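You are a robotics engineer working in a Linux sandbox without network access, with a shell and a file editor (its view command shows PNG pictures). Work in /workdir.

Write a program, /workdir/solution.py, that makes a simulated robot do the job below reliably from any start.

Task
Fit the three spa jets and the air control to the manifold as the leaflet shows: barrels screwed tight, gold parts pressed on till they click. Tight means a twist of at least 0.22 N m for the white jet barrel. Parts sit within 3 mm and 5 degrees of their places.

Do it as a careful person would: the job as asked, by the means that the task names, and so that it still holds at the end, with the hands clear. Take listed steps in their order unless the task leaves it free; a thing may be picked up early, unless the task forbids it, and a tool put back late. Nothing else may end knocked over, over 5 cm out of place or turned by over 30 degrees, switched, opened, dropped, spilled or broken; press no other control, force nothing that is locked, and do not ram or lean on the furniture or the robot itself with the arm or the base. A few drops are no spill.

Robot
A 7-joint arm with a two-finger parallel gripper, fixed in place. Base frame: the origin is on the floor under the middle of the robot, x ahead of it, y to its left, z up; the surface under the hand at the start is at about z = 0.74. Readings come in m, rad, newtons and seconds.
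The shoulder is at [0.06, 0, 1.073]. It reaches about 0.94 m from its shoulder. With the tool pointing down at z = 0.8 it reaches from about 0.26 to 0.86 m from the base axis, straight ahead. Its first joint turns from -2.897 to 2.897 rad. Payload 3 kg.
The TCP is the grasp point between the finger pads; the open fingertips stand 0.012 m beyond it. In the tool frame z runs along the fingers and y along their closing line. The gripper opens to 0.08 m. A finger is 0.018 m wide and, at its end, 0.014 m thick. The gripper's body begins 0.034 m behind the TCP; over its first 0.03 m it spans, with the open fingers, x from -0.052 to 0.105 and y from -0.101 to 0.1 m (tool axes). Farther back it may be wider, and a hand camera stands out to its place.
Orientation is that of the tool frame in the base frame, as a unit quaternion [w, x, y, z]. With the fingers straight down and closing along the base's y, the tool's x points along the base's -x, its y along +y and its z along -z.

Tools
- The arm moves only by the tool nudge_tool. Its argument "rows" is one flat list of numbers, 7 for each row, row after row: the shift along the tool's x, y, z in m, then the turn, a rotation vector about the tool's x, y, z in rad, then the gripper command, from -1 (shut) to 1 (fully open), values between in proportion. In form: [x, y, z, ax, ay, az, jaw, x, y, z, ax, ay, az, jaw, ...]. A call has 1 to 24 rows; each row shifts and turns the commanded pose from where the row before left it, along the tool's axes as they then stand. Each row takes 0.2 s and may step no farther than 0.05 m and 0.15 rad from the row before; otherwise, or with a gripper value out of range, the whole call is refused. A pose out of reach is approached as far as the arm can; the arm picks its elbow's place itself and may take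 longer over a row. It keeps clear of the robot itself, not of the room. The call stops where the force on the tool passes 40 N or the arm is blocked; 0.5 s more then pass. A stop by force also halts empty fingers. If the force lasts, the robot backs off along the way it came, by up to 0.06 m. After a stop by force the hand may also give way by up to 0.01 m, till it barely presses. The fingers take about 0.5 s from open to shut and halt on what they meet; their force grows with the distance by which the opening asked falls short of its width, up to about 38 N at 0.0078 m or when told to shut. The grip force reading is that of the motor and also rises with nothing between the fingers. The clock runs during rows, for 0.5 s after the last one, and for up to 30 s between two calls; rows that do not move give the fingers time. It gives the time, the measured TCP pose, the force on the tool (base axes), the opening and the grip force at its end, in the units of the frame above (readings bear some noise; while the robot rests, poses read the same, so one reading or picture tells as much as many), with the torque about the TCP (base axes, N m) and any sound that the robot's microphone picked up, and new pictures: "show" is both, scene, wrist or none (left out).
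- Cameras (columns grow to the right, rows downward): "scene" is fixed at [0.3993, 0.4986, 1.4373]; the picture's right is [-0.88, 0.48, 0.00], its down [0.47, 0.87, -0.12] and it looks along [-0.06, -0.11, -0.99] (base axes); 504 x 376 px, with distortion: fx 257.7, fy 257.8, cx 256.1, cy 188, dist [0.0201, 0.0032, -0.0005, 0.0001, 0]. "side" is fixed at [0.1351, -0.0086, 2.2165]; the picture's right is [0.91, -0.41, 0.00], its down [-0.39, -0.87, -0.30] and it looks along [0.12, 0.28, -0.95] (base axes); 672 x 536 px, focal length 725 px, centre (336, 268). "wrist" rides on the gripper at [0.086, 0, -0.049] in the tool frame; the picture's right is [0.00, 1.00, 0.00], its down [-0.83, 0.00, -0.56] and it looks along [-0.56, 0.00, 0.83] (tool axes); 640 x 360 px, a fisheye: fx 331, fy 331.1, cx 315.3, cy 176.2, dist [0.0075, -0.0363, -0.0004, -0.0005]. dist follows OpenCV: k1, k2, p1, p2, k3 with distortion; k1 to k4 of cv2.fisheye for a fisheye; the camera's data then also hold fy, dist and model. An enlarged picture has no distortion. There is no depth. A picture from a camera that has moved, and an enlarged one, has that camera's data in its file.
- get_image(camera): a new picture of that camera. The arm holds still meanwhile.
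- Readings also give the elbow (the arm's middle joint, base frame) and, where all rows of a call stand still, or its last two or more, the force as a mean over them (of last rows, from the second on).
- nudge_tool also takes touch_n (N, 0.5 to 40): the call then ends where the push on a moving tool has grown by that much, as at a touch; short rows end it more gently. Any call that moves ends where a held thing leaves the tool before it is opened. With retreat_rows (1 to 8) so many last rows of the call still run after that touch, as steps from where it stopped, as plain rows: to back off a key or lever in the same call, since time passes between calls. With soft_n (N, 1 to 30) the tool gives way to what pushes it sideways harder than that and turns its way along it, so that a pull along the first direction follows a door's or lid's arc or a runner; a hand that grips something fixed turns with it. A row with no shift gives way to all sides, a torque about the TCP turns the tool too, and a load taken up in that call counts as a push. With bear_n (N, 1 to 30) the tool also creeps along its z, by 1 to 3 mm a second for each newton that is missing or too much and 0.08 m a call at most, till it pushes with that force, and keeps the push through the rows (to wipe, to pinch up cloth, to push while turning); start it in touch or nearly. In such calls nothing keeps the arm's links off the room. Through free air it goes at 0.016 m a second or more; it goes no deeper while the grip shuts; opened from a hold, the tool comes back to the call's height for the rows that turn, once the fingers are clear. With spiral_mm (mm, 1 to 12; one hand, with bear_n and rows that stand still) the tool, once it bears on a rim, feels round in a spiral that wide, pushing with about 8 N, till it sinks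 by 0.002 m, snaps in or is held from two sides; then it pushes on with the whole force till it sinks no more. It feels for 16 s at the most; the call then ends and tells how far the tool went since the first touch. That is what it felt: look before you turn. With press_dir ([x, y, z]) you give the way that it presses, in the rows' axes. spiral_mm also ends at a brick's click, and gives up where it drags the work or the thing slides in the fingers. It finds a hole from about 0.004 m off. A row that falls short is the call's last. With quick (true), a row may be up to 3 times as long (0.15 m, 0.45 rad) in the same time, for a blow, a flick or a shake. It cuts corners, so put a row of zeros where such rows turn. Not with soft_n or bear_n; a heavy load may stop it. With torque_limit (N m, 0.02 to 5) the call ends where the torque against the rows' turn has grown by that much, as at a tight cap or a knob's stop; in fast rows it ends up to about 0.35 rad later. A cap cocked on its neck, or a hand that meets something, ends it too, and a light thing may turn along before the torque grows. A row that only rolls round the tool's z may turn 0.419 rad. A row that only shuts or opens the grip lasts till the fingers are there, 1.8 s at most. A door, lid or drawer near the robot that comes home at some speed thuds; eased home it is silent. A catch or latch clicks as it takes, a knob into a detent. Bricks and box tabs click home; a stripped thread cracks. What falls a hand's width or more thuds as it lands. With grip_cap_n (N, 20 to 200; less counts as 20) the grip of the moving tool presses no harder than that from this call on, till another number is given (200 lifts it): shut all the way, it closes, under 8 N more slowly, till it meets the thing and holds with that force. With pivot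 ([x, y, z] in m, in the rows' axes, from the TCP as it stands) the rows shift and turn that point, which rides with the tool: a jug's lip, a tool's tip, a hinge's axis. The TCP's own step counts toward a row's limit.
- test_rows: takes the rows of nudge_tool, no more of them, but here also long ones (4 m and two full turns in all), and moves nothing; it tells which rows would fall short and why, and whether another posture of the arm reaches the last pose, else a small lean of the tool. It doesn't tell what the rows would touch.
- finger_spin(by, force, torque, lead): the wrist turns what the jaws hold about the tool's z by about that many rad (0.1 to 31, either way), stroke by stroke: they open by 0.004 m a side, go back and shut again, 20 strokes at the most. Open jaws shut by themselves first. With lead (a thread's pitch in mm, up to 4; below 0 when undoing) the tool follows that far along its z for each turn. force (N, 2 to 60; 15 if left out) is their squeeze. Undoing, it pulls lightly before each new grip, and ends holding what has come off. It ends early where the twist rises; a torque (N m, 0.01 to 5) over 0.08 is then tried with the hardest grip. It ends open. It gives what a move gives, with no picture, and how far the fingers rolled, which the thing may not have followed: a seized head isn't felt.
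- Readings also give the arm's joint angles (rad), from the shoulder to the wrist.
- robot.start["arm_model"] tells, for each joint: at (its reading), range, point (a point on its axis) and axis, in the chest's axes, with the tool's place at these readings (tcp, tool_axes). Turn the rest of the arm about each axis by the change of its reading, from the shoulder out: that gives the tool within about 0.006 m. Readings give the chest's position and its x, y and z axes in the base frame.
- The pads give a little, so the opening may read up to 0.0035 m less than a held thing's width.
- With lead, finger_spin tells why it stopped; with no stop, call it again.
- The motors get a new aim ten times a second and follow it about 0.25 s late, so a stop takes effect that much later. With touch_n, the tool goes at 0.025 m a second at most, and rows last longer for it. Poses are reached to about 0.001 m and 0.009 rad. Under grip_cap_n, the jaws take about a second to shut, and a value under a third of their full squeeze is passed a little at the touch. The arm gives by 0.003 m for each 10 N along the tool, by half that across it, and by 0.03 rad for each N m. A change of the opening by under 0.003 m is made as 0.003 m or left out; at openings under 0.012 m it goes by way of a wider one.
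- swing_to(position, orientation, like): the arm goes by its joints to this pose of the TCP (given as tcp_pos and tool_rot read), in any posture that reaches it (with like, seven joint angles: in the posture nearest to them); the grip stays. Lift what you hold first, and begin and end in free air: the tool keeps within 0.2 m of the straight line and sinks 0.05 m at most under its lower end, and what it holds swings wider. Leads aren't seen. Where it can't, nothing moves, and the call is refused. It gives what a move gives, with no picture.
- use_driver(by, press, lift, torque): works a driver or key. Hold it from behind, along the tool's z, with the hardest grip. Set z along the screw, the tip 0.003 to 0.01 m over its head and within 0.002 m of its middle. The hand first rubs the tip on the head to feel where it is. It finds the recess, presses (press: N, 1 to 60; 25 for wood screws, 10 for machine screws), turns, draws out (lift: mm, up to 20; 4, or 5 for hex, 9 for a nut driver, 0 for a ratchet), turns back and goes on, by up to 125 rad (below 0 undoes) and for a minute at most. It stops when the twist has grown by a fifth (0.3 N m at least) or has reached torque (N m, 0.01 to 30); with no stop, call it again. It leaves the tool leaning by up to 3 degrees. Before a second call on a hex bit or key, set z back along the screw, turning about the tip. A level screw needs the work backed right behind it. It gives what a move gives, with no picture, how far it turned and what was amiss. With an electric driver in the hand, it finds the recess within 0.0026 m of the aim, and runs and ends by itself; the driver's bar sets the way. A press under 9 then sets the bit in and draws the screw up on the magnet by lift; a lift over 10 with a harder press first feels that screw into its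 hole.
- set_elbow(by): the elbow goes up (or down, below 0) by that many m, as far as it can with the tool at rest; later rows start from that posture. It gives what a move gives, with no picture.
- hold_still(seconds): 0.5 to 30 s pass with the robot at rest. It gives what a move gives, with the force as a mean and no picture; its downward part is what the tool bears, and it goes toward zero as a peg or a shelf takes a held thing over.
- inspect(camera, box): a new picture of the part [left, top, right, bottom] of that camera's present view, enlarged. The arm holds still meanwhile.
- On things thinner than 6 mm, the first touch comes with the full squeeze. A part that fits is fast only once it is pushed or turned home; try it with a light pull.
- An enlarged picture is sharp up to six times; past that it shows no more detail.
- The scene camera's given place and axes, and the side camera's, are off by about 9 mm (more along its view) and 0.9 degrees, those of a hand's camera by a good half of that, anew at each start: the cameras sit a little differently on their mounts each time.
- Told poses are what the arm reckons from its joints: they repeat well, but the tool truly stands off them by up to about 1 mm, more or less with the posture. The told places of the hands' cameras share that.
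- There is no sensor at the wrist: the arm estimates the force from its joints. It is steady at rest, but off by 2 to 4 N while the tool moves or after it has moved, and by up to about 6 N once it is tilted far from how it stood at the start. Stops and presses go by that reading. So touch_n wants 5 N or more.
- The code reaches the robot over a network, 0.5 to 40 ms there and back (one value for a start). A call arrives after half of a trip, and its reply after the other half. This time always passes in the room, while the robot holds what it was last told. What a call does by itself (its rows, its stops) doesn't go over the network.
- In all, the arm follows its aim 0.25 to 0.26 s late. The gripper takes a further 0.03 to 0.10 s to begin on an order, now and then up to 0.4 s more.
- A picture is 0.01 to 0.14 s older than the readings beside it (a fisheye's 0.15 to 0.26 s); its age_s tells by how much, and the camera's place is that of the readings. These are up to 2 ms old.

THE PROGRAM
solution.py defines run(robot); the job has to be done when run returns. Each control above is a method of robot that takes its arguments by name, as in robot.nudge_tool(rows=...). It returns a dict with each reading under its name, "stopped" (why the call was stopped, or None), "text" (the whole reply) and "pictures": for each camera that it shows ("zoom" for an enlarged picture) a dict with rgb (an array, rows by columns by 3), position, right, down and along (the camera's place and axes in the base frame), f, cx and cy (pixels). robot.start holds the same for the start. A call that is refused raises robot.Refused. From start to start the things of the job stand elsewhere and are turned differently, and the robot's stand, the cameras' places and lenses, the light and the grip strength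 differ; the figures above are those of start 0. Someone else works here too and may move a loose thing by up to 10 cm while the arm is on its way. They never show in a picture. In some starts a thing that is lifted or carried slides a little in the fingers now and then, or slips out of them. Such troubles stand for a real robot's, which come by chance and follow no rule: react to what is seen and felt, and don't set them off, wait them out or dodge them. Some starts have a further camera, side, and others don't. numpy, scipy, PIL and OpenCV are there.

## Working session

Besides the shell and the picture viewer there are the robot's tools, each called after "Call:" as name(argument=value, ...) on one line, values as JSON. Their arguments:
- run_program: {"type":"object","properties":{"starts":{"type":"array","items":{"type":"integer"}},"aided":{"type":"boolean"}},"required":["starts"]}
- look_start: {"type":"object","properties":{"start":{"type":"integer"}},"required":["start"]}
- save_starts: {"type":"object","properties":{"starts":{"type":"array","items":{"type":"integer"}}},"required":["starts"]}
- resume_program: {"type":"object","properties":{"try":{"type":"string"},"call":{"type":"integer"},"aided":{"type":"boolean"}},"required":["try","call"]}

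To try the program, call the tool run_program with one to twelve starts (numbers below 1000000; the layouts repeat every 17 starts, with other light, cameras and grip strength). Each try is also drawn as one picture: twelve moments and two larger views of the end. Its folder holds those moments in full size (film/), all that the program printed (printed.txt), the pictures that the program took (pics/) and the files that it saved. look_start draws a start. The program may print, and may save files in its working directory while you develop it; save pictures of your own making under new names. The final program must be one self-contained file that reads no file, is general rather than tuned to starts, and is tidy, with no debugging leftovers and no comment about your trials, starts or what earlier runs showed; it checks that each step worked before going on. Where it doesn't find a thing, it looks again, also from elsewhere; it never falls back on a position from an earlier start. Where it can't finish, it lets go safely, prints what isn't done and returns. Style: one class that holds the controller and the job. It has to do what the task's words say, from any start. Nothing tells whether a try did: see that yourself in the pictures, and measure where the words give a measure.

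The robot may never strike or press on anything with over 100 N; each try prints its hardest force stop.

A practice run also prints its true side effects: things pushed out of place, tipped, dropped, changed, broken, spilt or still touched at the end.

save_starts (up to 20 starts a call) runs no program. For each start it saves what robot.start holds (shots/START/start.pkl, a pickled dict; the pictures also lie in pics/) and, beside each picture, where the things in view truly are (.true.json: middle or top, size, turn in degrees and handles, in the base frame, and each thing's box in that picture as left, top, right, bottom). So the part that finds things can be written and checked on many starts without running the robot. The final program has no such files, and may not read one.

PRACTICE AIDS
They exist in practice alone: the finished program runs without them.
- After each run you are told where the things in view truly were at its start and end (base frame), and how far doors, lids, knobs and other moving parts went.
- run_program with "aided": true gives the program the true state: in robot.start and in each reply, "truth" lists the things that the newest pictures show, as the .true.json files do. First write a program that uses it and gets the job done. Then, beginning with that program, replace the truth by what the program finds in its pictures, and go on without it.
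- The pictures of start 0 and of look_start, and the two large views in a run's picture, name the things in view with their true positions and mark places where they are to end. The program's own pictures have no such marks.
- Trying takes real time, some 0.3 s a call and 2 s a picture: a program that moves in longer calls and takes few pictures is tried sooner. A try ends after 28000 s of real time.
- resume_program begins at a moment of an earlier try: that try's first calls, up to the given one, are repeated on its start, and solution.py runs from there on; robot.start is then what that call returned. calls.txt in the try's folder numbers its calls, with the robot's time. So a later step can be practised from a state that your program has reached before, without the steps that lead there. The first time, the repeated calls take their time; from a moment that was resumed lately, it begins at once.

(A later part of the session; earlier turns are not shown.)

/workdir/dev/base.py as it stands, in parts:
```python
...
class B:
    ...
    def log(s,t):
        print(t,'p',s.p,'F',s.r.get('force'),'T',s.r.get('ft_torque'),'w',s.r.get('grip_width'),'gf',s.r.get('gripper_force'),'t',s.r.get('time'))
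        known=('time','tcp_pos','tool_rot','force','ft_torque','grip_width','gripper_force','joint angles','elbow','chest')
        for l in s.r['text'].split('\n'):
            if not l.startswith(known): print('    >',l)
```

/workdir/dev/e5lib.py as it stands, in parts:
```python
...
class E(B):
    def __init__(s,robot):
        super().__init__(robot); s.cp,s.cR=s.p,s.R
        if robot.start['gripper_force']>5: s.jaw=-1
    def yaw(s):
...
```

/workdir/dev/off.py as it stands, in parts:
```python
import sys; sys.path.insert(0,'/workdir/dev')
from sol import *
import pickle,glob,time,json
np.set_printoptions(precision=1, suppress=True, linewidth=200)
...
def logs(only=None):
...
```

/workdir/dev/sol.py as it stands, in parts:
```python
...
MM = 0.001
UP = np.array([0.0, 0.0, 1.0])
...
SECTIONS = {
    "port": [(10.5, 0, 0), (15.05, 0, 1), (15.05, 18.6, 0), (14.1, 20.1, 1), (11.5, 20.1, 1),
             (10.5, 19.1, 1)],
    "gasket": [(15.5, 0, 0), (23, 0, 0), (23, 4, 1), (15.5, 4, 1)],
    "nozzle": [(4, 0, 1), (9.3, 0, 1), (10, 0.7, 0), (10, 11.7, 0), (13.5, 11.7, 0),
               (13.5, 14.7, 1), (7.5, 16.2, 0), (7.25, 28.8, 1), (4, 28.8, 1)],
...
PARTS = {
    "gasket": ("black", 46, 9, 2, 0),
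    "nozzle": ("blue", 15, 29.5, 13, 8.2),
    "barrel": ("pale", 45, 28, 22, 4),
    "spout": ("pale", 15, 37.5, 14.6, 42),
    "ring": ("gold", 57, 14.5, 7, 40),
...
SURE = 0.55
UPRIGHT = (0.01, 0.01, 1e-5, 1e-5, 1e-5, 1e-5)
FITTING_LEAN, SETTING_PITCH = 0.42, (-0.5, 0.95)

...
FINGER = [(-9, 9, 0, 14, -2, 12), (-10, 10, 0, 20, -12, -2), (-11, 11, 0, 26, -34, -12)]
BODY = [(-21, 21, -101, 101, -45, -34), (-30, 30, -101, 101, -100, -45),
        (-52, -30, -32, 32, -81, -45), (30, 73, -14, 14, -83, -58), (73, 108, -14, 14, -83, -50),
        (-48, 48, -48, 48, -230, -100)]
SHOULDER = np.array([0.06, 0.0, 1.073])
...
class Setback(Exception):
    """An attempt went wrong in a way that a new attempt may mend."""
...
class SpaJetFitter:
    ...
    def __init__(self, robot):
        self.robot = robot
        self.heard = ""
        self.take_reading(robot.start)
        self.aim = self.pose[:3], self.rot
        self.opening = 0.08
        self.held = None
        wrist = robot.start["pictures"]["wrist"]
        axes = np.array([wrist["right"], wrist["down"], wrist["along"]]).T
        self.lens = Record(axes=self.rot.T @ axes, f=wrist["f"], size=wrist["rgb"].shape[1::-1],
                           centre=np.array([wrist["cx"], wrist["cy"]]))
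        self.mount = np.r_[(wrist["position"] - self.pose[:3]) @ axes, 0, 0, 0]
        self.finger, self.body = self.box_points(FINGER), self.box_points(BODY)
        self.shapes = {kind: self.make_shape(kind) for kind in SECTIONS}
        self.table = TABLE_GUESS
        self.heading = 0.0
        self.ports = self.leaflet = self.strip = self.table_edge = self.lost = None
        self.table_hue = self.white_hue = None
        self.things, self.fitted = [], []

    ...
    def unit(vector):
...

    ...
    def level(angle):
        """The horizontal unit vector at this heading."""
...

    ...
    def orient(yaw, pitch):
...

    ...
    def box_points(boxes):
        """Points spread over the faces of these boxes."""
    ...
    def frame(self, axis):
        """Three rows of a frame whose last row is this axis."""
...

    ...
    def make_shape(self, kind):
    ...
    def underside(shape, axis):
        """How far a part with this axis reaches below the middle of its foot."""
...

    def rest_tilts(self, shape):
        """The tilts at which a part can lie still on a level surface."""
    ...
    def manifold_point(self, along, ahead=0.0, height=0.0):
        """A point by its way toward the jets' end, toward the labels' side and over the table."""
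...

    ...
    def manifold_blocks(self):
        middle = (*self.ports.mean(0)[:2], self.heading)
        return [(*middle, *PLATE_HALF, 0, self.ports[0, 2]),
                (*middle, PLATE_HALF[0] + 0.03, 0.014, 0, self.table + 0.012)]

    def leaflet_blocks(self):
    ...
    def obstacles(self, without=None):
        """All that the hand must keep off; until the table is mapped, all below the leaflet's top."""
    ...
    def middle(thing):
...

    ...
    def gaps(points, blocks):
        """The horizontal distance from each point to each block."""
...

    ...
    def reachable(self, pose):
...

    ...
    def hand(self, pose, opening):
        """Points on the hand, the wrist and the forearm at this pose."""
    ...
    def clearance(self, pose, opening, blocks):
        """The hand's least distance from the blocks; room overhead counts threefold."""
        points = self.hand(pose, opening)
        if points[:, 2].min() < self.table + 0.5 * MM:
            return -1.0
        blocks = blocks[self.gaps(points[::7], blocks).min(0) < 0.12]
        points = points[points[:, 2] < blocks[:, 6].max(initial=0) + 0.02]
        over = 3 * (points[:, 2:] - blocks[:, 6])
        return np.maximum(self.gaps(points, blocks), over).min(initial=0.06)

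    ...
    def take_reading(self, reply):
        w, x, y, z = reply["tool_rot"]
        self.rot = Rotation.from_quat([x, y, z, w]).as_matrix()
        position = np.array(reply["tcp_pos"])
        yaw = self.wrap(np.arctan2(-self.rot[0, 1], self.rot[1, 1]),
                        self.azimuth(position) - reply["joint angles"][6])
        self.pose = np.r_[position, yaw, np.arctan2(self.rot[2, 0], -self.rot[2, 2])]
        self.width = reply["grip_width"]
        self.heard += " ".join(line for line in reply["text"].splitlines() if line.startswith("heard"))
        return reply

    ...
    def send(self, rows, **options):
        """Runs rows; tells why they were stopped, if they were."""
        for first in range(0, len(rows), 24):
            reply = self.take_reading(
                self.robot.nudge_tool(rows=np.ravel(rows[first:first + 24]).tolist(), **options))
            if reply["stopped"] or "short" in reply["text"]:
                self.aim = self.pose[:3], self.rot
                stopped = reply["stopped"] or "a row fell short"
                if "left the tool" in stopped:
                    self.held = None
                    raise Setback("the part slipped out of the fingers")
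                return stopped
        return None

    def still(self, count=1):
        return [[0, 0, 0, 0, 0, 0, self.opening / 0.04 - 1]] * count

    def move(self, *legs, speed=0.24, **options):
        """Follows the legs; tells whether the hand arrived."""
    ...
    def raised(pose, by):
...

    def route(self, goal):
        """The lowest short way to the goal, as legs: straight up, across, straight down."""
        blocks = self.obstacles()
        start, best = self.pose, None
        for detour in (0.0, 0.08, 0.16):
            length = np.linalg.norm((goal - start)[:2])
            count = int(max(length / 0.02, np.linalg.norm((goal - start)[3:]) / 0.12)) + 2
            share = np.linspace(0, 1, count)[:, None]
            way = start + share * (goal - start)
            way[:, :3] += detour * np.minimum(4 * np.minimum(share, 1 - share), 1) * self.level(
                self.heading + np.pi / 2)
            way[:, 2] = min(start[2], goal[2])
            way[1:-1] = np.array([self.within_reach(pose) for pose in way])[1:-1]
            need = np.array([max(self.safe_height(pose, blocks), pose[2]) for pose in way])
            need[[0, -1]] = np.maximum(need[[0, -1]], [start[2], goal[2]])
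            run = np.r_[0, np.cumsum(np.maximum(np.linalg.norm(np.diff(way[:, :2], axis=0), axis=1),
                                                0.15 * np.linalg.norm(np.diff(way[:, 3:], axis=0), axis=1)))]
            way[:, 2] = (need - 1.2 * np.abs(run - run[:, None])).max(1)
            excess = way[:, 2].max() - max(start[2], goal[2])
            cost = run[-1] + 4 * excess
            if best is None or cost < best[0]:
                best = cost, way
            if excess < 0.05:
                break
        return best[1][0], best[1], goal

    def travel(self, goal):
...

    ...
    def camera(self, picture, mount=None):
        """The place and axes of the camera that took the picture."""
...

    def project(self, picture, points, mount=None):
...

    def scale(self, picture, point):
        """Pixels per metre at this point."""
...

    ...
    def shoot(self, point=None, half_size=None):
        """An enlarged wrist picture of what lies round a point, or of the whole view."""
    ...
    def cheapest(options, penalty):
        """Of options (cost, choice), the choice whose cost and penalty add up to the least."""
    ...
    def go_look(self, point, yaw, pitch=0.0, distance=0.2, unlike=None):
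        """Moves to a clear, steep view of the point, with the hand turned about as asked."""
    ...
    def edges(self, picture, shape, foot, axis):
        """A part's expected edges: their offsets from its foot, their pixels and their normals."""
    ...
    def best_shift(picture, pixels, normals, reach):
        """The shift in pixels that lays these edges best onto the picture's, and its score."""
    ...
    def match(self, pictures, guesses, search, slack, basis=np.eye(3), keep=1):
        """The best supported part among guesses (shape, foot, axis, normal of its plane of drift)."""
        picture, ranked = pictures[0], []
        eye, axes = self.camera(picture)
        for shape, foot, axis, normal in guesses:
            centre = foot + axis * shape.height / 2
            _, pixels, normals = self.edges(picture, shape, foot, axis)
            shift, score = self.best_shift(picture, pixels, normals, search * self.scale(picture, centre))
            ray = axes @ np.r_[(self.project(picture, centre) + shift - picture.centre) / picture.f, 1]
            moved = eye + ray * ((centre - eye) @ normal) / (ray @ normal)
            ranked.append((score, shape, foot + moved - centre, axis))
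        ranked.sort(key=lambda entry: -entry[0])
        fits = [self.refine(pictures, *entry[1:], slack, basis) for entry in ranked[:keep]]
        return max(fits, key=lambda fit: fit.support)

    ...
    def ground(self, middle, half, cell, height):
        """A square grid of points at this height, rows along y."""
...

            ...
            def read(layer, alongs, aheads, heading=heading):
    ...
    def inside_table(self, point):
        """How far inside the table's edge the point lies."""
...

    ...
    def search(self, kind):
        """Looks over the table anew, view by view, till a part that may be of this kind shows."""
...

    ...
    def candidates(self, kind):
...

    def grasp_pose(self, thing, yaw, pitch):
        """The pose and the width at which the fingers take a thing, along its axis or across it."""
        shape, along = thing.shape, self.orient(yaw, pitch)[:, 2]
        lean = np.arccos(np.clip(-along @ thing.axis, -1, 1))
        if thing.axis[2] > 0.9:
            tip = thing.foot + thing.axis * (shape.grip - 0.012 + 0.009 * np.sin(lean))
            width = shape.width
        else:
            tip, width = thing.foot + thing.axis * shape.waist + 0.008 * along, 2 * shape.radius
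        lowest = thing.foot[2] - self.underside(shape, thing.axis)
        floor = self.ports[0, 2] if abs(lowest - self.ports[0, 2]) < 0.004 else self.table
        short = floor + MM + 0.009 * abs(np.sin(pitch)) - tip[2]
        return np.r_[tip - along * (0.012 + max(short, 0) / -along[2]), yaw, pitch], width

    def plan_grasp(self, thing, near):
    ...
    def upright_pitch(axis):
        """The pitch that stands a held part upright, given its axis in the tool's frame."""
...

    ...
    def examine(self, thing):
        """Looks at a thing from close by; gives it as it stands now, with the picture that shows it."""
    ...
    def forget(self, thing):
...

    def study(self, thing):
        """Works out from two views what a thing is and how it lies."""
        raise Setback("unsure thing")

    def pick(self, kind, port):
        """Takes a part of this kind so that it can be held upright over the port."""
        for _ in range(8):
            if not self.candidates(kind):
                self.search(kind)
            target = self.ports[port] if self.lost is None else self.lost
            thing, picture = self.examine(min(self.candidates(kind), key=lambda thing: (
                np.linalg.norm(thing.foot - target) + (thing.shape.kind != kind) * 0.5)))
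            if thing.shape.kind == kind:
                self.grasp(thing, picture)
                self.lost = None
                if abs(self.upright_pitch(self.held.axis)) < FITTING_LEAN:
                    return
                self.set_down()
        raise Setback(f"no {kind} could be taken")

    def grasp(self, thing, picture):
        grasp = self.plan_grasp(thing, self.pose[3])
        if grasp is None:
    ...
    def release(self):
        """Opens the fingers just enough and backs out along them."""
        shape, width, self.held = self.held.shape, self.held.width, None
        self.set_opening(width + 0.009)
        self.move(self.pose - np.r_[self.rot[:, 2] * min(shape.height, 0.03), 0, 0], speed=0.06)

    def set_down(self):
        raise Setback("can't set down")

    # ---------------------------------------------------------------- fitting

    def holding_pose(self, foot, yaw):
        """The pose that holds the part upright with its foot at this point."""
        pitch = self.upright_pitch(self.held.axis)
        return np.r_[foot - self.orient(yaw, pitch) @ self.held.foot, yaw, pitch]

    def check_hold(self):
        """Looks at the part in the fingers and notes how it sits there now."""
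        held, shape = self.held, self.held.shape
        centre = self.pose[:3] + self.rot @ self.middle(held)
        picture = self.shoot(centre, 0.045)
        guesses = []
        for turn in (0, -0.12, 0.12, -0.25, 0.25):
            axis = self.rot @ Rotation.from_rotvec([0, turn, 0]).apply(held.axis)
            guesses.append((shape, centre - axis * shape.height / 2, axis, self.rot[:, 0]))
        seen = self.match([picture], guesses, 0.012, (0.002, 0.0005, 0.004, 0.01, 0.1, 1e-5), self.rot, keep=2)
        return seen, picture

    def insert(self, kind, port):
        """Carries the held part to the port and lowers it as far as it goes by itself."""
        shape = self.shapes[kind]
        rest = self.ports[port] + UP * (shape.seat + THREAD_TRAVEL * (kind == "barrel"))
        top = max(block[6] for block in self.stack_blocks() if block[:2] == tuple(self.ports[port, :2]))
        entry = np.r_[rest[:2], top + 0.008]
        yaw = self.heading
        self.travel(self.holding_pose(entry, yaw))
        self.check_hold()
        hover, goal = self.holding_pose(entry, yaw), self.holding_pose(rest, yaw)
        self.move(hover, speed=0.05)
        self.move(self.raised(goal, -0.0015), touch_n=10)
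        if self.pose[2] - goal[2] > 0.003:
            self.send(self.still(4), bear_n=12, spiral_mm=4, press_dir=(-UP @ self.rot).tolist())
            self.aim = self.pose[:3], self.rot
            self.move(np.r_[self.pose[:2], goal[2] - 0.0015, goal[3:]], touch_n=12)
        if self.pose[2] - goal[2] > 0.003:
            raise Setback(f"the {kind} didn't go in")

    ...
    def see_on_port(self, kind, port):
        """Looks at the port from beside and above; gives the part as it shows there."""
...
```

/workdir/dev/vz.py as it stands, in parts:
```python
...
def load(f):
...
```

```bash
cd /workdir; python3 - <<'EOF'
s=open('dev/sol.py').read()
def rep(a,b,n=1):
    global s
    assert s.count(a)==n,(a,s.count(a))
    s=s.replace(a,b)
rep('''        if points[:, 2].min() < self.table + 0.5 * MM:
''','''        if min(points[:, 2].min(), points[2 * len(self.finger):, 2].min() - 0.004) < self.table + 0.5 * MM:
''')
rep('(-0.5, 0.95)','(-0.5, 0.88)')
rep('''                    self.held = None
                    raise Setback("the part slipped out of the fingers")
''','''                    self.lose_hold()
''')
rep('''    def still(self, count=1):''','''    def lose_hold(self):
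        self.held, self.lost = None, self.pose[:3].copy()
        raise Setback("the part slipped out of the fingers")

    def still(self, count=1):''')
rep('''                if "left the tool" in stopped:''','''                if "left the tool" in stopped and self.held is not None:''')
i=s.index('    def study(self, thing):'); j=s.index('    def pick(self, kind, port):')
s=s[:i]+'''    def lying_guesses(self, shape, tilts, point, floor):
        """A part's possible attitudes at these tilts, resting on a floor with its middle at a point."""
        for tilt in tilts:
            for heading in np.arange(24 if 0.03 < tilt < 3.11 else 1) * np.pi / 12:
                axis = np.cos(tilt) * UP + np.sin(tilt) * self.level(heading)
                foot = np.r_[(point - axis * shape.height / 2)[:2], floor + self.underside(shape, axis)]
                yield shape, foot, axis, UP

    def study(self, thing):
        """Works out from two views what a thing is and how it lies; gives the last picture."""
        point = self.middle(thing)
        pictures = [self.shoot(point, 0.05)]
        self.go_look(point, self.pose[3], unlike=self.unit(self.eye(self.pose) - point))
        pictures.append(self.shoot(point, 0.05))
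        shapes = [self.shapes[kind] for kind in PARTS if PARTS[kind][0] == thing.shape.colour]
        for leaning in (False, True):
            guesses = [guess for shape in shapes for guess in self.lying_guesses(
                shape, np.arange(0.2, 3.1, 0.3) if leaning else self.rest_tilts(shape), point, thing.floor)]
            seen = self.match(pictures, guesses, 0.02, LOOSE, keep=6)
            if seen.support > SURE:
                break
        if seen.support < 0.4:
            self.forget(thing)
            raise Setback(f"what looked like a {thing.shape.kind} isn't clear")
        vars(thing).update(vars(seen), sure=True)
        return pictures[1]

'''+s[j:]
rep('''        picture, ranked = pictures[0], []
        eye, axes = self.camera(picture)
        for shape, foot, axis, normal in guesses:
            centre = foot + axis * shape.height / 2
            _, pixels, normals = self.edges(picture, shape, foot, axis)
            shift, score = self.best_shift(picture, pixels, normals, search * self.scale(picture, centre))
            ray = axes @ np.r_[(self.project(picture, centre) + shift - picture.centre) / picture.f, 1]
            moved = eye + ray * ((centre - eye) @ normal) / (ray @ normal)
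            ranked.append((score, shape, foot + moved - centre, axis))
''','''        ranked = []
        for shape, foot, axis, normal in guesses:
            centre = foot + axis * shape.height / 2
            planes, offsets, total = [0.01 * normal], [0.0], 0.0
            for picture in pictures:
                eye, axes = self.camera(picture)
                _, pixels, normals = self.edges(picture, shape, foot, axis)
                shift, score = self.best_shift(picture, pixels, normals, search * self.scale(picture, centre))
                ray = axes @ np.r_[(self.project(picture, centre) + shift - picture.centre) / picture.f, 1]
                across = self.frame(self.unit(ray))[:2]
                planes, offsets, total = planes + list(across), offsets + list(across @ (eye - centre)), total + score
            moved = np.linalg.lstsq(planes, offsets, rcond=None)[0]
            ranked.append((total - 30 * np.linalg.norm(planes @ moved - offsets), shape, foot + moved, axis))
''')
rep('''UPRIGHT = (0.01, 0.01, 1e-5, 1e-5, 1e-5, 1e-5)
''','''# How freely a part may shift (m) along and turn (rad) about three axes to meet a picture's edges.
UPRIGHT = (0.01, 0.01, 1e-5, 1e-5, 1e-5, 1e-5)
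LOOSE = (0.01, 0.01, 0.005, 0.2, 0.2, 0.2)
IN_HAND = (0.002, 0.0005, 0.004, 0.01, 0.1, 1e-5)
ON_PORT = (0.0007, 0.0007, 0.01, 0.03, 0.03, 1e-5)
''')
rep('(0.002, 0.0005, 0.004, 0.01, 0.1, 1e-5), self.rot','IN_HAND, self.rot')
rep(''', 0.014,
                          (0.0007, 0.0007, 0.01, 0.03, 0.03, 1e-5))''',', 0.014, ON_PORT)')
i=s.index('    def set_down(self):'); j=s.index('    # ---------------------------------------------------------------- fitting')
s=s[:i]+'''    def standing_pose(self, spot, yaw, pitch):
        """The pose that rests the held part on the table with its middle over a spot."""
        rot, held = self.orient(yaw, pitch), self.held
        height = self.table + self.underside(held.shape, rot @ held.axis) - (rot @ held.foot)[2]
        return np.r_[spot[:2] - (rot @ self.middle(held))[:2], height, yaw, pitch]

    def set_down(self):
        """Stands the held part on a free, handy spot of the table, as upright as the hand can turn it."""
        held, blocks = self.held, self.obstacles()
        spots = self.ground(self.manifold_point(0), 0.6, 0.03, self.table).reshape(-1, 3)
        room = self.gaps(spots, blocks).min(1) - held.shape.radius
        needed = self.upright_pitch(held.axis)
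        steepest = np.clip(needed, SETTING_PITCH[0] - 0.15, SETTING_PITCH[1] + 0.15)
        pitch = next((pitch for pitch in np.linspace(steepest, 0, 40)
                      if self.hand(self.standing_pose(spots[0], 0, pitch), 0)[2 * len(self.finger):, 2][
                          :len(self.body)].min() > self.table + 0.006), 0.0)
        options = []
        for spot, free in zip(spots, room):
            if free > 0.035 and self.inside_table(spot) > 0.07 and 0.36 < np.hypot(*(spot - SHOULDER)[:2]) < 0.74:
                for turn in np.arange(-12, 13) * np.pi / 6:
                    cost = 4 * np.linalg.norm((spot - self.pose[:3])[:2]) + 0.25 * abs(turn) + 20 * max(0.06 - free, 0)
                    options.append((cost, (spot, self.pose[3] + turn, pitch)))

        def penalty(place):
            pose = self.standing_pose(*place)
            clear = self.reachable(pose) and self.clearance(pose, held.width + 0.012, blocks) > 0.015
            return 0 if clear else np.inf

        place = self.cheapest(options, penalty)
        if place is None:
            raise Setback(f"there is no free spot for the {held.shape.kind}")
        self.travel(self.raised(self.standing_pose(*place), 0.025))
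        self.check_hold()
        pose = self.standing_pose(*place)
        self.move(self.raised(pose, -MM), touch_n=8)
        self.move(self.pose)
        thing = Record(shape=held.shape, foot=self.pose[:3] + self.rot @ held.foot, axis=self.rot @ held.axis,
                       sure=False, floor=self.table)
        self.release()
        self.things.append(thing)
        return thing

'''+s[j:]
rep('''        for _ in range(8):
            if not self.candidates(kind):
                self.search(kind)
            target = self.ports[port] if self.lost is None else self.lost
            thing, picture = self.examine(min(self.candidates(kind), key=lambda thing: (
                np.linalg.norm(thing.foot - target) + (thing.shape.kind != kind) * 0.5)))
            if thing.shape.kind == kind:
                self.grasp(thing, picture)
                self.lost = None
                if abs(self.upright_pitch(self.held.axis)) < FITTING_LEAN:
                    return
                self.set_down()
''','''        target = self.ports[port] if self.lost is None else self.lost
        for _ in range(8):
            if not self.candidates(kind):
                self.search(kind)
            thing, picture = self.examine(min(self.candidates(kind), key=lambda thing: (
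                np.linalg.norm(thing.foot - target) + (thing.shape.kind != kind) * 0.5)))
            if thing.shape.kind == kind:
                self.grasp(thing, picture)
                self.lost = None
                if self.fitting_yaw(port) is not None:
                    return
                target = self.set_down().foot
''')
rep('''    def check_hold(self):''','''    def fitting_yaw(self, port):
        """The yaw at which the held part can be put on the port, if there is one."""
        shape, blocks = self.held.shape, self.obstacles()
        home = self.ports[port] + shape.seat * UP
        blocks = blocks[np.linalg.norm(blocks[:, :2] - home[:2], axis=1) > MM]
        blocks = blocks[blocks[:, 6] > home[2] + shape.grip - 0.012]
        for turn in (0, -np.pi, -np.pi / 2, -np.pi / 4, -3 * np.pi / 4):
            pose = self.holding_pose(home, self.heading + turn)
            if (abs(pose[4]) < FITTING_LEAN and self.reachable(pose)
                    and self.clearance(pose, self.held.width + 0.009, blocks) > 0.004):
                return pose[3]
        return None

    def check_hold(self):''')
rep('''        yaw = self.heading
        self.travel(self.holding_pose(entry, yaw))''','''        yaw = self.fitting_yaw(port)
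        self.travel(self.holding_pose(entry, yaw))''')
open('dev/sol.py','w').write(s)
EOF
cat > dev/tail.py <<'EOF'


# ======================================================================== dev only
import pickle, time, traceback
np.set_printoptions(precision=1, suppress=True, linewidth=200)
NAMES = {'gasket': 'gasket', 'nozzle': 'nozzle', 'barrel': 'barrel', 'spout': 'spout', 'ring': 'ring', 'spool': 'spool', 'knob': 'cap'}


class Spy:
    def __init__(self, robot):
        self.r, self.start, self.Refused, self.n, self.t, self.truth = robot, robot.start, robot.Refused, 0, 0, robot.start.get('truth')

    def __getattr__(self, name):
        def call(**k):
            self.n += 1
            r = getattr(self.r, name)(**k)
            self.last = r
            self.t = r.get('time', self.t)
            if r.get('pictures'): self.truth = r.get('truth')
            extra = [l for l in r['text'].splitlines() if not l.startswith(('time', 'tcp_pos', 'tool_rot', 'force', 'ft_torque', 'grip_width', 'gripper_force', 'joint', 'elbow', 'chest', 'mean force'))]
            if extra and name != 'inspect': log(f'   #{self.n} {name}', {a: b for a, b in k.items() if a != 'rows'}, [e[:110] for e in extra], 'F', r.get('force'))
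            return r
        return call


LOG = open('log.txt', 'w', buffering=1)
def log(*a): print(*a, file=LOG)


class Dev(SpaJetFitter):
    def say(self, *a): log(f'#{self.robot.n} t={self.robot.t:.0f}', *a)

    def true(self, kind, point):
        c = [t for t in self.robot.truth or [] if any(a in t['name'] and v == kind for a, v in NAMES.items())]
        if not c: return ''
        t = min(c, key=lambda t: np.linalg.norm(np.array(t['centre']) - point))
        return f"true-off {(np.array(t['centre']) - point) * 1e3} tilt {t.get('tilt')}"

    def draw(self, picture, seen, tag):
        im = picture.rgb.astype('u1')[..., ::-1].copy()
        for u, v in self.edges(picture, seen.shape, seen.foot, seen.axis)[1][::2]: cv2.circle(im, (int(round(u)), int(round(v))), 1, (255, 0, 255), -1)
        cv2.imwrite(f'd{self.robot.n:03d}_{tag}_{seen.shape.kind}.jpg', im)

    def match(self, pictures, guesses, search, slack, *a, **k):
        seen = super().match(pictures, guesses, search, slack, *a, **k)
        tag = {UPRIGHT: 'up', LOOSE: 'loose', IN_HAND: 'hand', ON_PORT: 'port'}[slack]
        if tag == 'up' and search > 0.01: return seen
        c = self.middle(seen); g = guesses[0]; d = c - (g[1] + g[2] * g[0].height / 2); ax = seen.axis
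        if tag == 'hand': d, ax = d @ self.rot, (ax - g[2]) @ self.rot
        self.say(tag, seen.shape.kind, f's={seen.support:.2f}', 'd', d * 1e3, 'ax', np.degrees(ax[:2]) if tag != 'loose' else np.degrees([np.arccos(ax[2]), np.arctan2(ax[1], ax[0])]), self.true(seen.shape.kind, c))
        for n, p in enumerate(pictures): self.draw(p, seen, tag + str(n or ''))
        return seen

    def survey(self):
        super().survey()
        self.say('survey', 'ports', (self.ports * 1e3).tolist(), 'n', len(self.things), [(t.shape.kind, round(float(t.support), 2)) for t in self.things if not t.sure], 'leaflet', self.leaflet is not None)

    def take(self, thing, grasp):
        self.say('take', thing.shape.kind, thing.foot * 1e3, f's={thing.support:.2f} yaw {grasp.pose[3]:.2f} pitch {grasp.pose[4]:.2f} room {1e3 * self.clearance(grasp.pose, grasp.opening, self.obstacles(thing)):.0f}')
        super().take(thing, grasp)
        self.say('held', self.held.foot * 1e3, f'w={self.width * 1e3:.1f}')

    def insert(self, kind, port):
        try:
            super().insert(kind, port)
        finally:
            if self.held is not None: self.say('inserted', (self.pose[:3] + self.rot @ self.held.foot - self.ports[port] - self.shapes[kind].seat * UP) * 1e3, 'F', self.robot.last['force'])

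    def press_home(self, kind):
        z = self.pose[2]
        super().press_home(kind)
        self.say(f'pressed {(self.pose[2] - z) * 1e3:.1f}')

    def fit(self, kind, port):
        state = {k: v for k, v in vars(self).items() if k != 'robot'}
        pickle.dump(state, open(f'state{self.robot.n:03d}.pkl', 'wb'))
        self.say('=====', kind, port)
        try:
            super().fit(kind, port)
        except Setback as e:
            self.say('SETBACK', e); raise


def run(robot):
    job = Dev(Spy(robot))
    job.run()
    job.say('END')
EOF
cat > dev/mk.sh <<'EOF'
#!/bin/bash
cd /workdir; cat dev/sol.py dev/tail.py $1 > solution.py; python3 -m py_compile solution.py; python3 -m pyflakes solution.py 2>/dev/null
EOF
chmod +x dev/mk.sh; dev/mk.sh; cd dev; python3 -c "
from off import *
d,j,p,t=next(logs(['17']))
for k in PARTS: print(k,np.degrees(j.rest_tilts(j.shapes[k])))
"; python3 t8.py 17 18
```

```text
gasket [  0.  90. 180.]
nozzle [  0.   72.4 113.9 180. ]
barrel [  0.  90. 180.]
spout [  0.   65.8  82.1 107.7 109.9 180. ]
ring [  0.   90.  106.2 180. ]
spool [  0.   74.8  90.  130.3 180. ]
cap [  0.   90.  111.8 176.6]
Traceback (most recent call last):
  File "/workdir/dev/t8.py", line 7, in <module>
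    line=f"{d[-2:]} lab {j.labels_ahead(pics[0])} leaf {ok} strip {j.strip is not None} n={len(j.things)} {time.time()-t0:.1f}s"; used=set(); errs=[]
                         ^^^^^^^^^^^^^^
AttributeError: 'SpaJetFitter' object has no attribute 'labels_ahead'. Did you mean: 'labels_behind'?
```

```bash
cd /workdir/dev; sed -i 's/j.labels_ahead/not j.labels_behind/' t8.py; python3 t8.py 17 18
```

```text
17 lab True leaf True strip True n=17 4.4s med 1.5 extra [('cap', 0.71)]
18 lab True leaf True strip True n=17 4.6s med 1.2 extra [('cap', 0.63)]
```

Call:
run_program(starts=[0], aided=true)

```text
start 0: the program ran to its end; ended at 62 s after 29 calls; force stops 0; side effects: jet gasket0 is still touched; picture: runs/015_start0/film.png
truly, at the start (base frame, m): black gasket middle [0.207, 0.348, 0.76], turned -15.0 degrees; blue nozzle middle [0.062, 0.459, 0.754], turned -35.0 degrees; silver ball spout middle [0.665, 0.045, 0.756], turned -129.0 degrees; black gasket middle [0.228, 0.425, 0.76], turned -15.0 degrees; blue nozzle middle [0.431, 0.459, 0.754], turned -23.0 degrees; silver ball spout middle [0.631, -0.072, 0.756], turned -118.0 degrees; black gasket middle [0.248, 0.503, 0.76], turned -15.0 degrees; blue nozzle middle [0.305, 0.612, 0.754], turned 34.0 degrees; silver ball spout middle [0.547, 0.434, 0.756], turned -144.0 degrees; red air spool middle [0.773, 0.301, 0.76], turned 47.0 degrees; white jet barrel middle [0.097, 0.676, 0.763], turned -88.0 degrees; gold face ring middle [0.354, 0.234, 0.752], turned 128.0 degrees; white jet barrel middle [0.003, 0.575, 0.763], turned -66.0 degrees; gold face ring middle [0.467, 0.166, 0.752], turned -51.0 degrees; white jet barrel middle [0.152, 0.759, 0.763], turned -80.0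 degrees; gold face ring middle [0.783, 0.158, 0.752], turned 145.0 degrees
truly, at the end (base frame, m): black gasket middle [0.207, 0.348, 0.761], turned -15.0 degrees; blue nozzle middle [0.062, 0.459, 0.754], turned -35.0 degrees; silver ball spout middle [0.665, 0.045, 0.756], turned -129.0 degrees; black gasket middle [0.228, 0.425, 0.76], turned -15.0 degrees; blue nozzle middle [0.431, 0.459, 0.754], turned -23.0 degrees; silver ball spout middle [0.631, -0.072, 0.756], turned -118.0 degrees; black gasket middle [0.248, 0.502, 0.76], turned -15.0 degrees; blue nozzle middle [0.305, 0.612, 0.754], turned 34.0 degrees; silver ball spout middle [0.547, 0.434, 0.756], turned -144.0 degrees; red air spool middle [0.773, 0.301, 0.76], turned 47.0 degrees; white jet barrel middle [0.097, 0.676, 0.763], turned -88.0 degrees; gold face ring middle [0.354, 0.234, 0.752], turned 128.0 degrees; white jet barrel middle [0.003, 0.575, 0.763], turned -66.0 degrees; gold face ring middle [0.467, 0.166, 0.752], turned -51.0 degrees; white jet barrel middle [0.152, 0.759, 0.763], turned -80.0 degrees; gold face ring middle [0.783, 0.158, 0.752], turned 145.0 degrees
Trying the gasket again: there is no free spot for the gasket.
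```

```bash
cd /workdir/runs/015_start0; cat log.txt; ls; cat calls.txt | tail -15
```

```text
#21 t=37 survey ports [[507.7063371038597, 262.4619860983366, 802.3330297093386], [449.7659186861375, 320.7284862831117, 802.3330297093386], [391.7071045336821, 378.6420092211825, 802.3330297093386], [333.92036736966577, 436.4330673493155, 802.3330297093386]] n 17 [] leaflet True
#21 t=37 ===== gasket 1
#26 t=58 up gasket s=0.51 d [-0.4 -0.1  0. ] ax [ 0. -0.] true-off [ 0.3  0.1 -0.3] tilt 0
#26 t=58 take gasket [207.6 347.6 759.5] s=0.77 yaw 2.88 pitch 0.00 room 11
#29 t=62 held [ 0.1 -0.   9.1] w=45.5
#29 t=62 SETBACK there is no free spot for the gasket
#29 t=62 END
calls.txt
d026_up_gasket.jpg
film
film.png
log.txt
pics
printed.txt
solution.py
state021.pkl
15 26.1 s inspect
16 30.3 s nudge_tool
17 30.3 s inspect
18 34.3 s nudge_tool
19 34.3 s inspect
20 36.8 s nudge_tool
21 36.8 s inspect
22 52.9 s nudge_tool
23 55.0 s nudge_tool
24 55.0 s inspect
25 57.9 s nudge_tool
26 57.9 s inspect
27 59.9 s nudge_tool
28 61.0 s nudge_tool
29 61.9 s nudge_tool
```

```bash
cd /workdir; python3 - <<'EOF'
s=open('dev/sol.py').read()
def rep(a,b,n=1):
    global s
    assert s.count(a)==n,(a,s.count(a))
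    s=s.replace(a,b)
rep('''        return np.r_[spot[:2] - (rot @ self.middle(held))[:2], height, yaw, pitch]
''','''        return self.over(self.table, np.r_[spot[:2] - (rot @ self.middle(held))[:2], height, yaw, pitch])
''')
rep('''        return np.r_[foot - self.orient(yaw, pitch) @ self.held.foot, yaw, pitch]
''','''        return self.over(self.ports[0, 2], np.r_[foot - self.orient(yaw, pitch) @ self.held.foot, yaw, pitch])
''')
rep('''        short = floor + MM + 0.009 * abs(np.sin(pitch)) - tip[2]
        return np.r_[tip - along * (0.012 + max(short, 0) / -along[2]), yaw, pitch], width
''','''        return self.over(floor, np.r_[tip - 0.012 * along, yaw, pitch]), width
''')
rep('''    def route(self, goal):''','''    def over(self, floor, pose):
        """The pose, raised if the fingertips would come within a millimetre of this height."""
        tips = pose[2] - 0.012 * np.cos(pose[4]) - 0.009 * abs(np.sin(pose[4]))
        return self.raised(pose, max(floor + MM - tips, 0))

    def route(self, goal):''')
rep('''        blocks = blocks[blocks[:, 6] > home[2] + shape.grip - 0.012]
''','''        blocks = blocks[blocks[:, 6] > home[2] + MM - shape.seat]
''')
open('dev/sol.py','w').write(s)
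EOF
dev/mk.sh
```

```text
(no output)
```

View /workdir/runs/015_start0/d026_up_gasket.jpg

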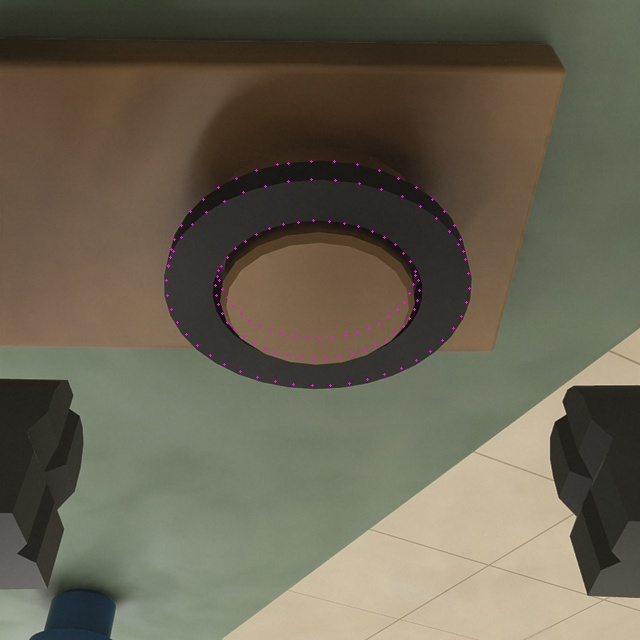

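Call:
run_program(starts=[0], aided=true)

```text
start 0: the program ran to its end; ended at 87 s after 46 calls; force stops 0; side effects: none; picture: runs/016_start0/film.png
truly, at the start (base frame, m): black gasket middle [0.207, 0.348, 0.76], turned -15.0 degrees; blue nozzle middle [0.062, 0.459, 0.754], turned -35.0 degrees; silver ball spout middle [0.665, 0.045, 0.756], turned -129.0 degrees; black gasket middle [0.228, 0.425, 0.76], turned -15.0 degrees; blue nozzle middle [0.431, 0.459, 0.754], turned -23.0 degrees; silver ball spout middle [0.631, -0.072, 0.756], turned -118.0 degrees; black gasket middle [0.248, 0.503, 0.76], turned -15.0 degrees; blue nozzle middle [0.305, 0.612, 0.754], turned 34.0 degrees; silver ball spout middle [0.547, 0.434, 0.756], turned -144.0 degrees; red air spool middle [0.773, 0.301, 0.76], turned 47.0 degrees; white jet barrel middle [0.097, 0.676, 0.763], turned -88.0 degrees; gold face ring middle [0.354, 0.234, 0.752], turned 128.0 degrees; white jet barrel middle [0.003, 0.575, 0.763], turned -66.0 degrees; gold face ring middle [0.467, 0.166, 0.752], turned -51.0 degrees; white jet barrel middle [0.152, 0.759, 0.763], turned -80.0 degrees; gold face ring middle [0.783, 0.158, 0.752], turned 145.0 degrees
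truly, at the end (base frame, m): black gasket middle [0.207, 0.347, 0.76], turned -17.0 degrees; blue nozzle middle [0.062, 0.459, 0.754], turned -35.0 degrees; silver ball spout middle [0.665, 0.045, 0.756], turned -129.0 degrees; black gasket middle [0.311, 0.365, 0.742], turned -42.0 degrees; blue nozzle middle [0.431, 0.459, 0.754], turned -23.0 degrees; silver ball spout middle [0.631, -0.072, 0.756], turned -118.0 degrees; black gasket middle [0.248, 0.502, 0.76], turned -15.0 degrees; blue nozzle middle [0.305, 0.612, 0.754], turned 34.0 degrees; silver ball spout middle [0.547, 0.434, 0.756], turned -144.0 degrees; red air spool middle [0.773, 0.301, 0.76], turned 47.0 degrees; white jet barrel middle [0.097, 0.676, 0.763], turned -88.0 degrees; gold face ring middle [0.354, 0.234, 0.752], turned 128.0 degrees; white jet barrel middle [0.003, 0.575, 0.763], turned -66.0 degrees; gold face ring middle [0.467, 0.166, 0.752], turned -51.0 degrees; white jet barrel middle [0.152, 0.759, 0.763], turned -80.0 degrees; gold face ring middle [0.783, 0.158, 0.752], turned 145.0 degrees
Trying the gasket again: the part slipped out of the fingers.
Trying the gasket again: the part slipped out of the fingers.
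Trying the gasket again: the part slipped out of the fingers.
```

```bash
cd /workdir/runs/016_start0; cat log.txt; ls . pics; cat calls.txt | tail -26
```

```text
#21 t=38 survey ports [[507.52719919635456, 262.42817470498784, 802.238169106534], [449.6500112759211, 320.85538249849526, 802.238169106534], [391.7226289682829, 378.5717929818694, 802.238169106534], [333.93907275679396, 436.4895585414427, 802.238169106534]] n 17 [] leaflet True
#21 t=38 ===== gasket 1
#26 t=59 up gasket s=0.51 d [-0.4 -0.   0. ] ax [ 0. -0.] true-off [ 0.4  0.2 -0.2] tilt 0
#26 t=59 take gasket [207.6 347.6 759.5] s=0.76 yaw 2.88 pitch 0.00 room 11
#29 t=63 held [-0.1 -0.   9.2] w=45.5
   #30 nudge_tool {} ['stopped in row 3: the held thing left the tool; the commanded pose is now the measured one'] F [0.0, -0.9, -0.1]
#30 t=64 SETBACK the part slipped out of the fingers
#30 t=64 ===== gasket 1
#34 t=70 up gasket s=0.50 d [-1.   0.8  0. ] ax [ 0. -0.] true-off [ 0.9 -0.1 -0.2] tilt 0
#34 t=70 take gasket [228.1 424.8 759.6] s=0.73 yaw 2.70 pitch 0.00 room 11
#37 t=74 held [0.1 0.  9. ] w=45.1
   #38 nudge_tool {} ['stopped in row 9: the held thing left the tool; the commanded pose is now the measured one'] F [0.3, -1.1, -0.1]
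#38 t=76 SETBACK the part slipped out of the fingers
#38 t=76 ===== gasket 1
#42 t=82 up gasket s=0.57 d [-0.4 -0.4  0. ] ax [ 0. -0.] true-off [ 0.5  0.  -0.2] tilt 0
#42 t=82 take gasket [208.1 346.8 759.1] s=0.75 yaw 2.88 pitch 0.00 room 11
#45 t=86 held [ 0.4 -0.   8.7] w=45.5
   #46 nudge_tool {} ['stopped in row 2: the held thing left the tool; the commanded pose is now the measured one'] F [0.3, -0.9, -0.4]
#46 t=87 SETBACK the part slipped out of the fingers
#46 t=87 END
.:
calls.txt
d026_up_gasket.jpg
d034_up_gasket.jpg
d042_up_gasket.jpg
film
film.png
log.txt
pics
printed.txt
solution.py
state021.pkl
state030.pkl
state038.pkl

pics:
000_scene.json
000_scene.png
000_side.json
000_side.png
000_wrist.json
000_wrist.png
004_zoom.json
004_zoom.png
006_zoom.json
006_zoom.png
009_zoom.json
009_zoom.png
011_zoom.json
011_zoom.png
014_zoom.json
014_zoom.png
016_zoom.json
016_zoom.png
018_zoom.json
018_zoom.png
021_zoom.json
021_zoom.png
023_zoom.json
023_zoom.png
026_zoom.json
026_zoom.png
030_zoom.json
030_zoom.png
032_zoom.json
032_zoom.png
040_zoom.json
040_zoom.png
042_zoom.json
042_zoom.png
050_zoom.json
050_zoom.png
052_zoom.json
052_zoom.png
21 37.6 s inspect
22 54.3 s nudge_tool
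23 56.4 s nudge_tool
24 56.4 s inspect
25 59.3 s nudge_tool
26 59.3 s inspect
27 61.4 s nudge_tool
28 62.5 s nudge_tool
29 63.4 s nudge_tool
30 64.2 s nudge_tool
31 66.9 s nudge_tool
32 66.9 s inspect
33 69.6 s nudge_tool
34 69.6 s inspect
35 71.7 s nudge_tool
36 72.8 s nudge_tool
37 73.7 s nudge_tool
38 75.9 s nudge_tool
39 79.1 s nudge_tool
40 79.1 s inspect
41 82.0 s nudge_tool
42 82.1 s inspect
43 84.1 s nudge_tool
44 85.2 s nudge_tool
45 86.1 s nudge_tool
46 86.9 s nudge_tool
```

```bash
cd /workdir; sed -i 's/"gasket": ("black", 46, 9, 2, 0)/"gasket": ("black", 46, 3.5, 2, 0)/' dev/sol.py
cat >> dev/tail.py <<'EOF'


def resumed(robot, path):
    job = Dev.__new__(Dev)
    vars(job).update(pickle.load(open('/workdir/runs/' + path, 'rb')))
    job.robot = Spy(robot); job.robot.n = int(path[-7:-4])
    job.shapes = {kind: job.make_shape(kind) for kind in SECTIONS}
    job.finger, job.body = job.box_points(FINGER), job.box_points(BODY)
    for t in job.things: t.shape = job.shapes[t.shape.kind]
    if job.held is not None: job.held.shape = job.shapes[job.held.shape.kind]
    job.survey = lambda: None
    return job
EOF
cat > dev/x.py <<'EOF'


def run(robot):
    global GASKET_SQUASH
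    job = resumed(robot, '016_start0/state021.pkl')
    for port, GASKET_SQUASH in ((1, 0.002), (2, 0.004), (3, 0.007)):
        try:
            job.fit('gasket', port)
        except Setback:
            job.lost = None
EOF
dev/mk.sh dev/x.py
```

```text
(no output)
```

Call:
resume_program(try="016_start0", call=21, aided=true)

```text
start 0: the program crashed; ended at 38 s after 0 calls; force stops 0; side effects: none; picture: runs/017_start0/film.png
truly, at the start (base frame, m): black gasket middle [0.207, 0.348, 0.76], turned -15.0 degrees; blue nozzle middle [0.062, 0.459, 0.754], turned -35.0 degrees; silver ball spout middle [0.665, 0.045, 0.756], turned -129.0 degrees; black gasket middle [0.228, 0.425, 0.76], turned -15.0 degrees; blue nozzle middle [0.431, 0.459, 0.754], turned -23.0 degrees; silver ball spout middle [0.631, -0.072, 0.756], turned -118.0 degrees; black gasket middle [0.248, 0.503, 0.76], turned -15.0 degrees; blue nozzle middle [0.305, 0.612, 0.754], turned 34.0 degrees; silver ball spout middle [0.547, 0.434, 0.756], turned -144.0 degrees; red air spool middle [0.773, 0.301, 0.76], turned 47.0 degrees; white jet barrel middle [0.097, 0.676, 0.763], turned -88.0 degrees; gold face ring middle [0.354, 0.234, 0.752], turned 128.0 degrees; white jet barrel middle [0.003, 0.575, 0.763], turned -66.0 degrees; gold face ring middle [0.467, 0.166, 0.752], turned -51.0 degrees; white jet barrel middle [0.152, 0.759, 0.763], turned -80.0 degrees; gold face ring middle [0.783, 0.158, 0.752], turned 145.0 degrees
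truly, at the end (base frame, m): black gasket middle [0.207, 0.348, 0.76], turned -15.0 degrees; blue nozzle middle [0.062, 0.459, 0.754], turned -35.0 degrees; silver ball spout middle [0.665, 0.045, 0.756], turned -129.0 degrees; black gasket middle [0.228, 0.425, 0.76], turned -15.0 degrees; blue nozzle middle [0.431, 0.459, 0.754], turned -23.0 degrees; silver ball spout middle [0.631, -0.072, 0.756], turned -118.0 degrees; black gasket middle [0.248, 0.503, 0.76], turned -15.0 degrees; blue nozzle middle [0.305, 0.612, 0.754], turned 34.0 degrees; silver ball spout middle [0.547, 0.434, 0.756], turned -144.0 degrees; red air spool middle [0.773, 0.301, 0.76], turned 47.0 degrees; white jet barrel middle [0.097, 0.676, 0.763], turned -88.0 degrees; gold face ring middle [0.354, 0.234, 0.752], turned 128.0 degrees; white jet barrel middle [0.003, 0.575, 0.763], turned -66.0 degrees; gold face ring middle [0.467, 0.166, 0.752], turned -51.0 degrees; white jet barrel middle [0.152, 0.759, 0.763], turned -80.0 degrees; gold face ring middle [0.783, 0.158, 0.752], turned 145.0 degrees
Traceback (most recent call last):
  File "solution.py", line 1393, in run
    job.fit('gasket', port)
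    ~~~~~~~^^^^^^^^^^^^^^^^
  File "solution.py", line 1362, in fit
    pickle.dump(state, open(f'state{self.robot.n:03d}.pkl', 'wb'))
    ~~~~~~~~~~~^^^^^^^^^^^^^^^^^^^^^^^^^^^^^^^^^^^^^^^^^^^^^^^^^^^
AttributeError: Can't get local object 'resumed.<locals>.<lambda>'
```

```bash
cd /workdir; sed -i "s/if k != 'robot'}/if k not in ('robot', 'survey')}/" dev/tail.py; dev/mk.sh dev/x.py
```

```text
(no output)
```

Call:
resume_program(try="016_start0", call=21, aided=true)

```text
start 0: the program ran to its end; ended at 76 s after 25 calls; force stops 0; side effects: jet gasket2 is still touched; picture: runs/018_start0/film.png
truly, at the start (base frame, m): black gasket middle [0.207, 0.348, 0.76], turned -15.0 degrees; blue nozzle middle [0.062, 0.459, 0.754], turned -35.0 degrees; silver ball spout middle [0.665, 0.045, 0.756], turned -129.0 degrees; black gasket middle [0.228, 0.425, 0.76], turned -15.0 degrees; blue nozzle middle [0.431, 0.459, 0.754], turned -23.0 degrees; silver ball spout middle [0.631, -0.072, 0.756], turned -118.0 degrees; black gasket middle [0.248, 0.503, 0.76], turned -15.0 degrees; blue nozzle middle [0.305, 0.612, 0.754], turned 34.0 degrees; silver ball spout middle [0.547, 0.434, 0.756], turned -144.0 degrees; red air spool middle [0.773, 0.301, 0.76], turned 47.0 degrees; white jet barrel middle [0.097, 0.676, 0.763], turned -88.0 degrees; gold face ring middle [0.354, 0.234, 0.752], turned 128.0 degrees; white jet barrel middle [0.003, 0.575, 0.763], turned -66.0 degrees; gold face ring middle [0.467, 0.166, 0.752], turned -51.0 degrees; white jet barrel middle [0.152, 0.759, 0.763], turned -80.0 degrees; gold face ring middle [0.783, 0.158, 0.752], turned 145.0 degrees
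truly, at the end (base frame, m): black gasket middle [0.136, 0.717, 0.762], turned -77.0 degrees; blue nozzle middle [0.062, 0.459, 0.754], turned -35.0 degrees; silver ball spout middle [0.665, 0.045, 0.756], turned -129.0 degrees; black gasket middle [0.228, 0.425, 0.76], turned -19.0 degrees; blue nozzle middle [0.431, 0.459, 0.754], turned -23.0 degrees; silver ball spout middle [0.631, -0.072, 0.756], turned -118.0 degrees; black gasket middle [0.253, 0.5, 0.791], turned -16.0 degrees; blue nozzle middle [0.305, 0.612, 0.754], turned 34.0 degrees; silver ball spout middle [0.547, 0.434, 0.756], turned -144.0 degrees; red air spool middle [0.773, 0.301, 0.76], turned 47.0 degrees; white jet barrel middle [0.097, 0.676, 0.763], turned -88.0 degrees; gold face ring middle [0.354, 0.234, 0.752], turned 128.0 degrees; white jet barrel middle [0.003, 0.575, 0.763], turned -66.0 degrees; gold face ring middle [0.467, 0.166, 0.752], turned -51.0 degrees; white jet barrel middle [0.152, 0.759, 0.763], turned -80.0 degrees; gold face ring middle [0.783, 0.158, 0.752], turned 145.0 degrees
```

```bash
cd /workdir/runs/018_start0; cat log.txt; ls
```

```text
#21 t=0 ===== gasket 1
#26 t=48 up gasket s=0.55 d [-0.6  0.   0. ] ax [ 0. -0.] true-off [ 0.2  0.  -0.2] tilt 0
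#26 t=48 take gasket [207.4 347.4 759.3] s=0.76 yaw 2.36 pitch 0.00 room 4
#29 t=52 held [ 0.1 -0.   3.8] w=45.5
   #30 nudge_tool {} ['stopped in row 3: the held thing left the tool; the commanded pose is now the measured one'] F [-0.2, -1.5, 1.0]
#30 t=53 SETBACK the part slipped out of the fingers
#30 t=53 ===== gasket 2
#34 t=59 up gasket s=0.52 d [-0.8  0.6  0. ] ax [ 0. -0.] true-off [-0.1 -0.3 -0.2] tilt 0
#34 t=59 take gasket [227.9 424.9 759.5] s=0.73 yaw 2.53 pitch 0.00 room 4
#37 t=63 held [ 0.1 -0.   3.5] w=44.6
   #38 nudge_tool {} ['stopped in row 3: the held thing left the tool; the commanded pose is now the measured one'] F [-0.4, -0.9, -0.4]
#38 t=64 SETBACK the part slipped out of the fingers
#38 t=64 ===== gasket 3
#42 t=71 up gasket s=0.46 d [-0.8  0.9  0. ] ax [ 0. -0.] true-off [-0.3 -0.2 -0.2] tilt 0
#42 t=71 take gasket [248.9 502.2 759.6] s=0.82 yaw 2.01 pitch 0.00 room 5
#45 t=75 held [0.2 0.  3.4] w=44.2
   #46 nudge_tool {} ['stopped in row 3: the held thing left the tool; the commanded pose is now the measured one'] F [-0.2, -0.5, -1.4]
#46 t=76 SETBACK the part slipped out of the fingers
calls.txt
d026_up_gasket.jpg
d034_up_gasket.jpg
d042_up_gasket.jpg
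film
film.png
log.txt
pics
printed.txt
solution.py
state021.pkl
state030.pkl
state038.pkl
```

```bash
cd /workdir; cat > dev/x.py <<'EOF'


def run(robot):
    global GASKET_SQUASH
    job = resumed(robot, '016_start0/state021.pkl')
    job.lose_hold = lambda: None
    for port, GASKET_SQUASH in ((1, 0.002), (2, 0.004), (3, 0.008)):
        job.pick('gasket', port)
        base = job.pose.copy()
        for dz in (0, 0.003, 0.008, 0.02, 0.06):
            job.move(job.raised(base, dz), speed=0.03) or job.move(job.raised(base, dz), speed=0.03)
            job.say('dz', dz, job.width, job.robot.last['gripper_force'], job.robot.last['force'])
            if dz in (0, 0.008, 0.06): job.check_hold()
        try:
            job.insert('gasket', port)
            job.check_hold()
            job.release()
            job.see_on_port('gasket', port)
        except Setback as e:
            job.say(e); job.release()
EOF
dev/mk.sh dev/x.py
```

```text
(no output)
```

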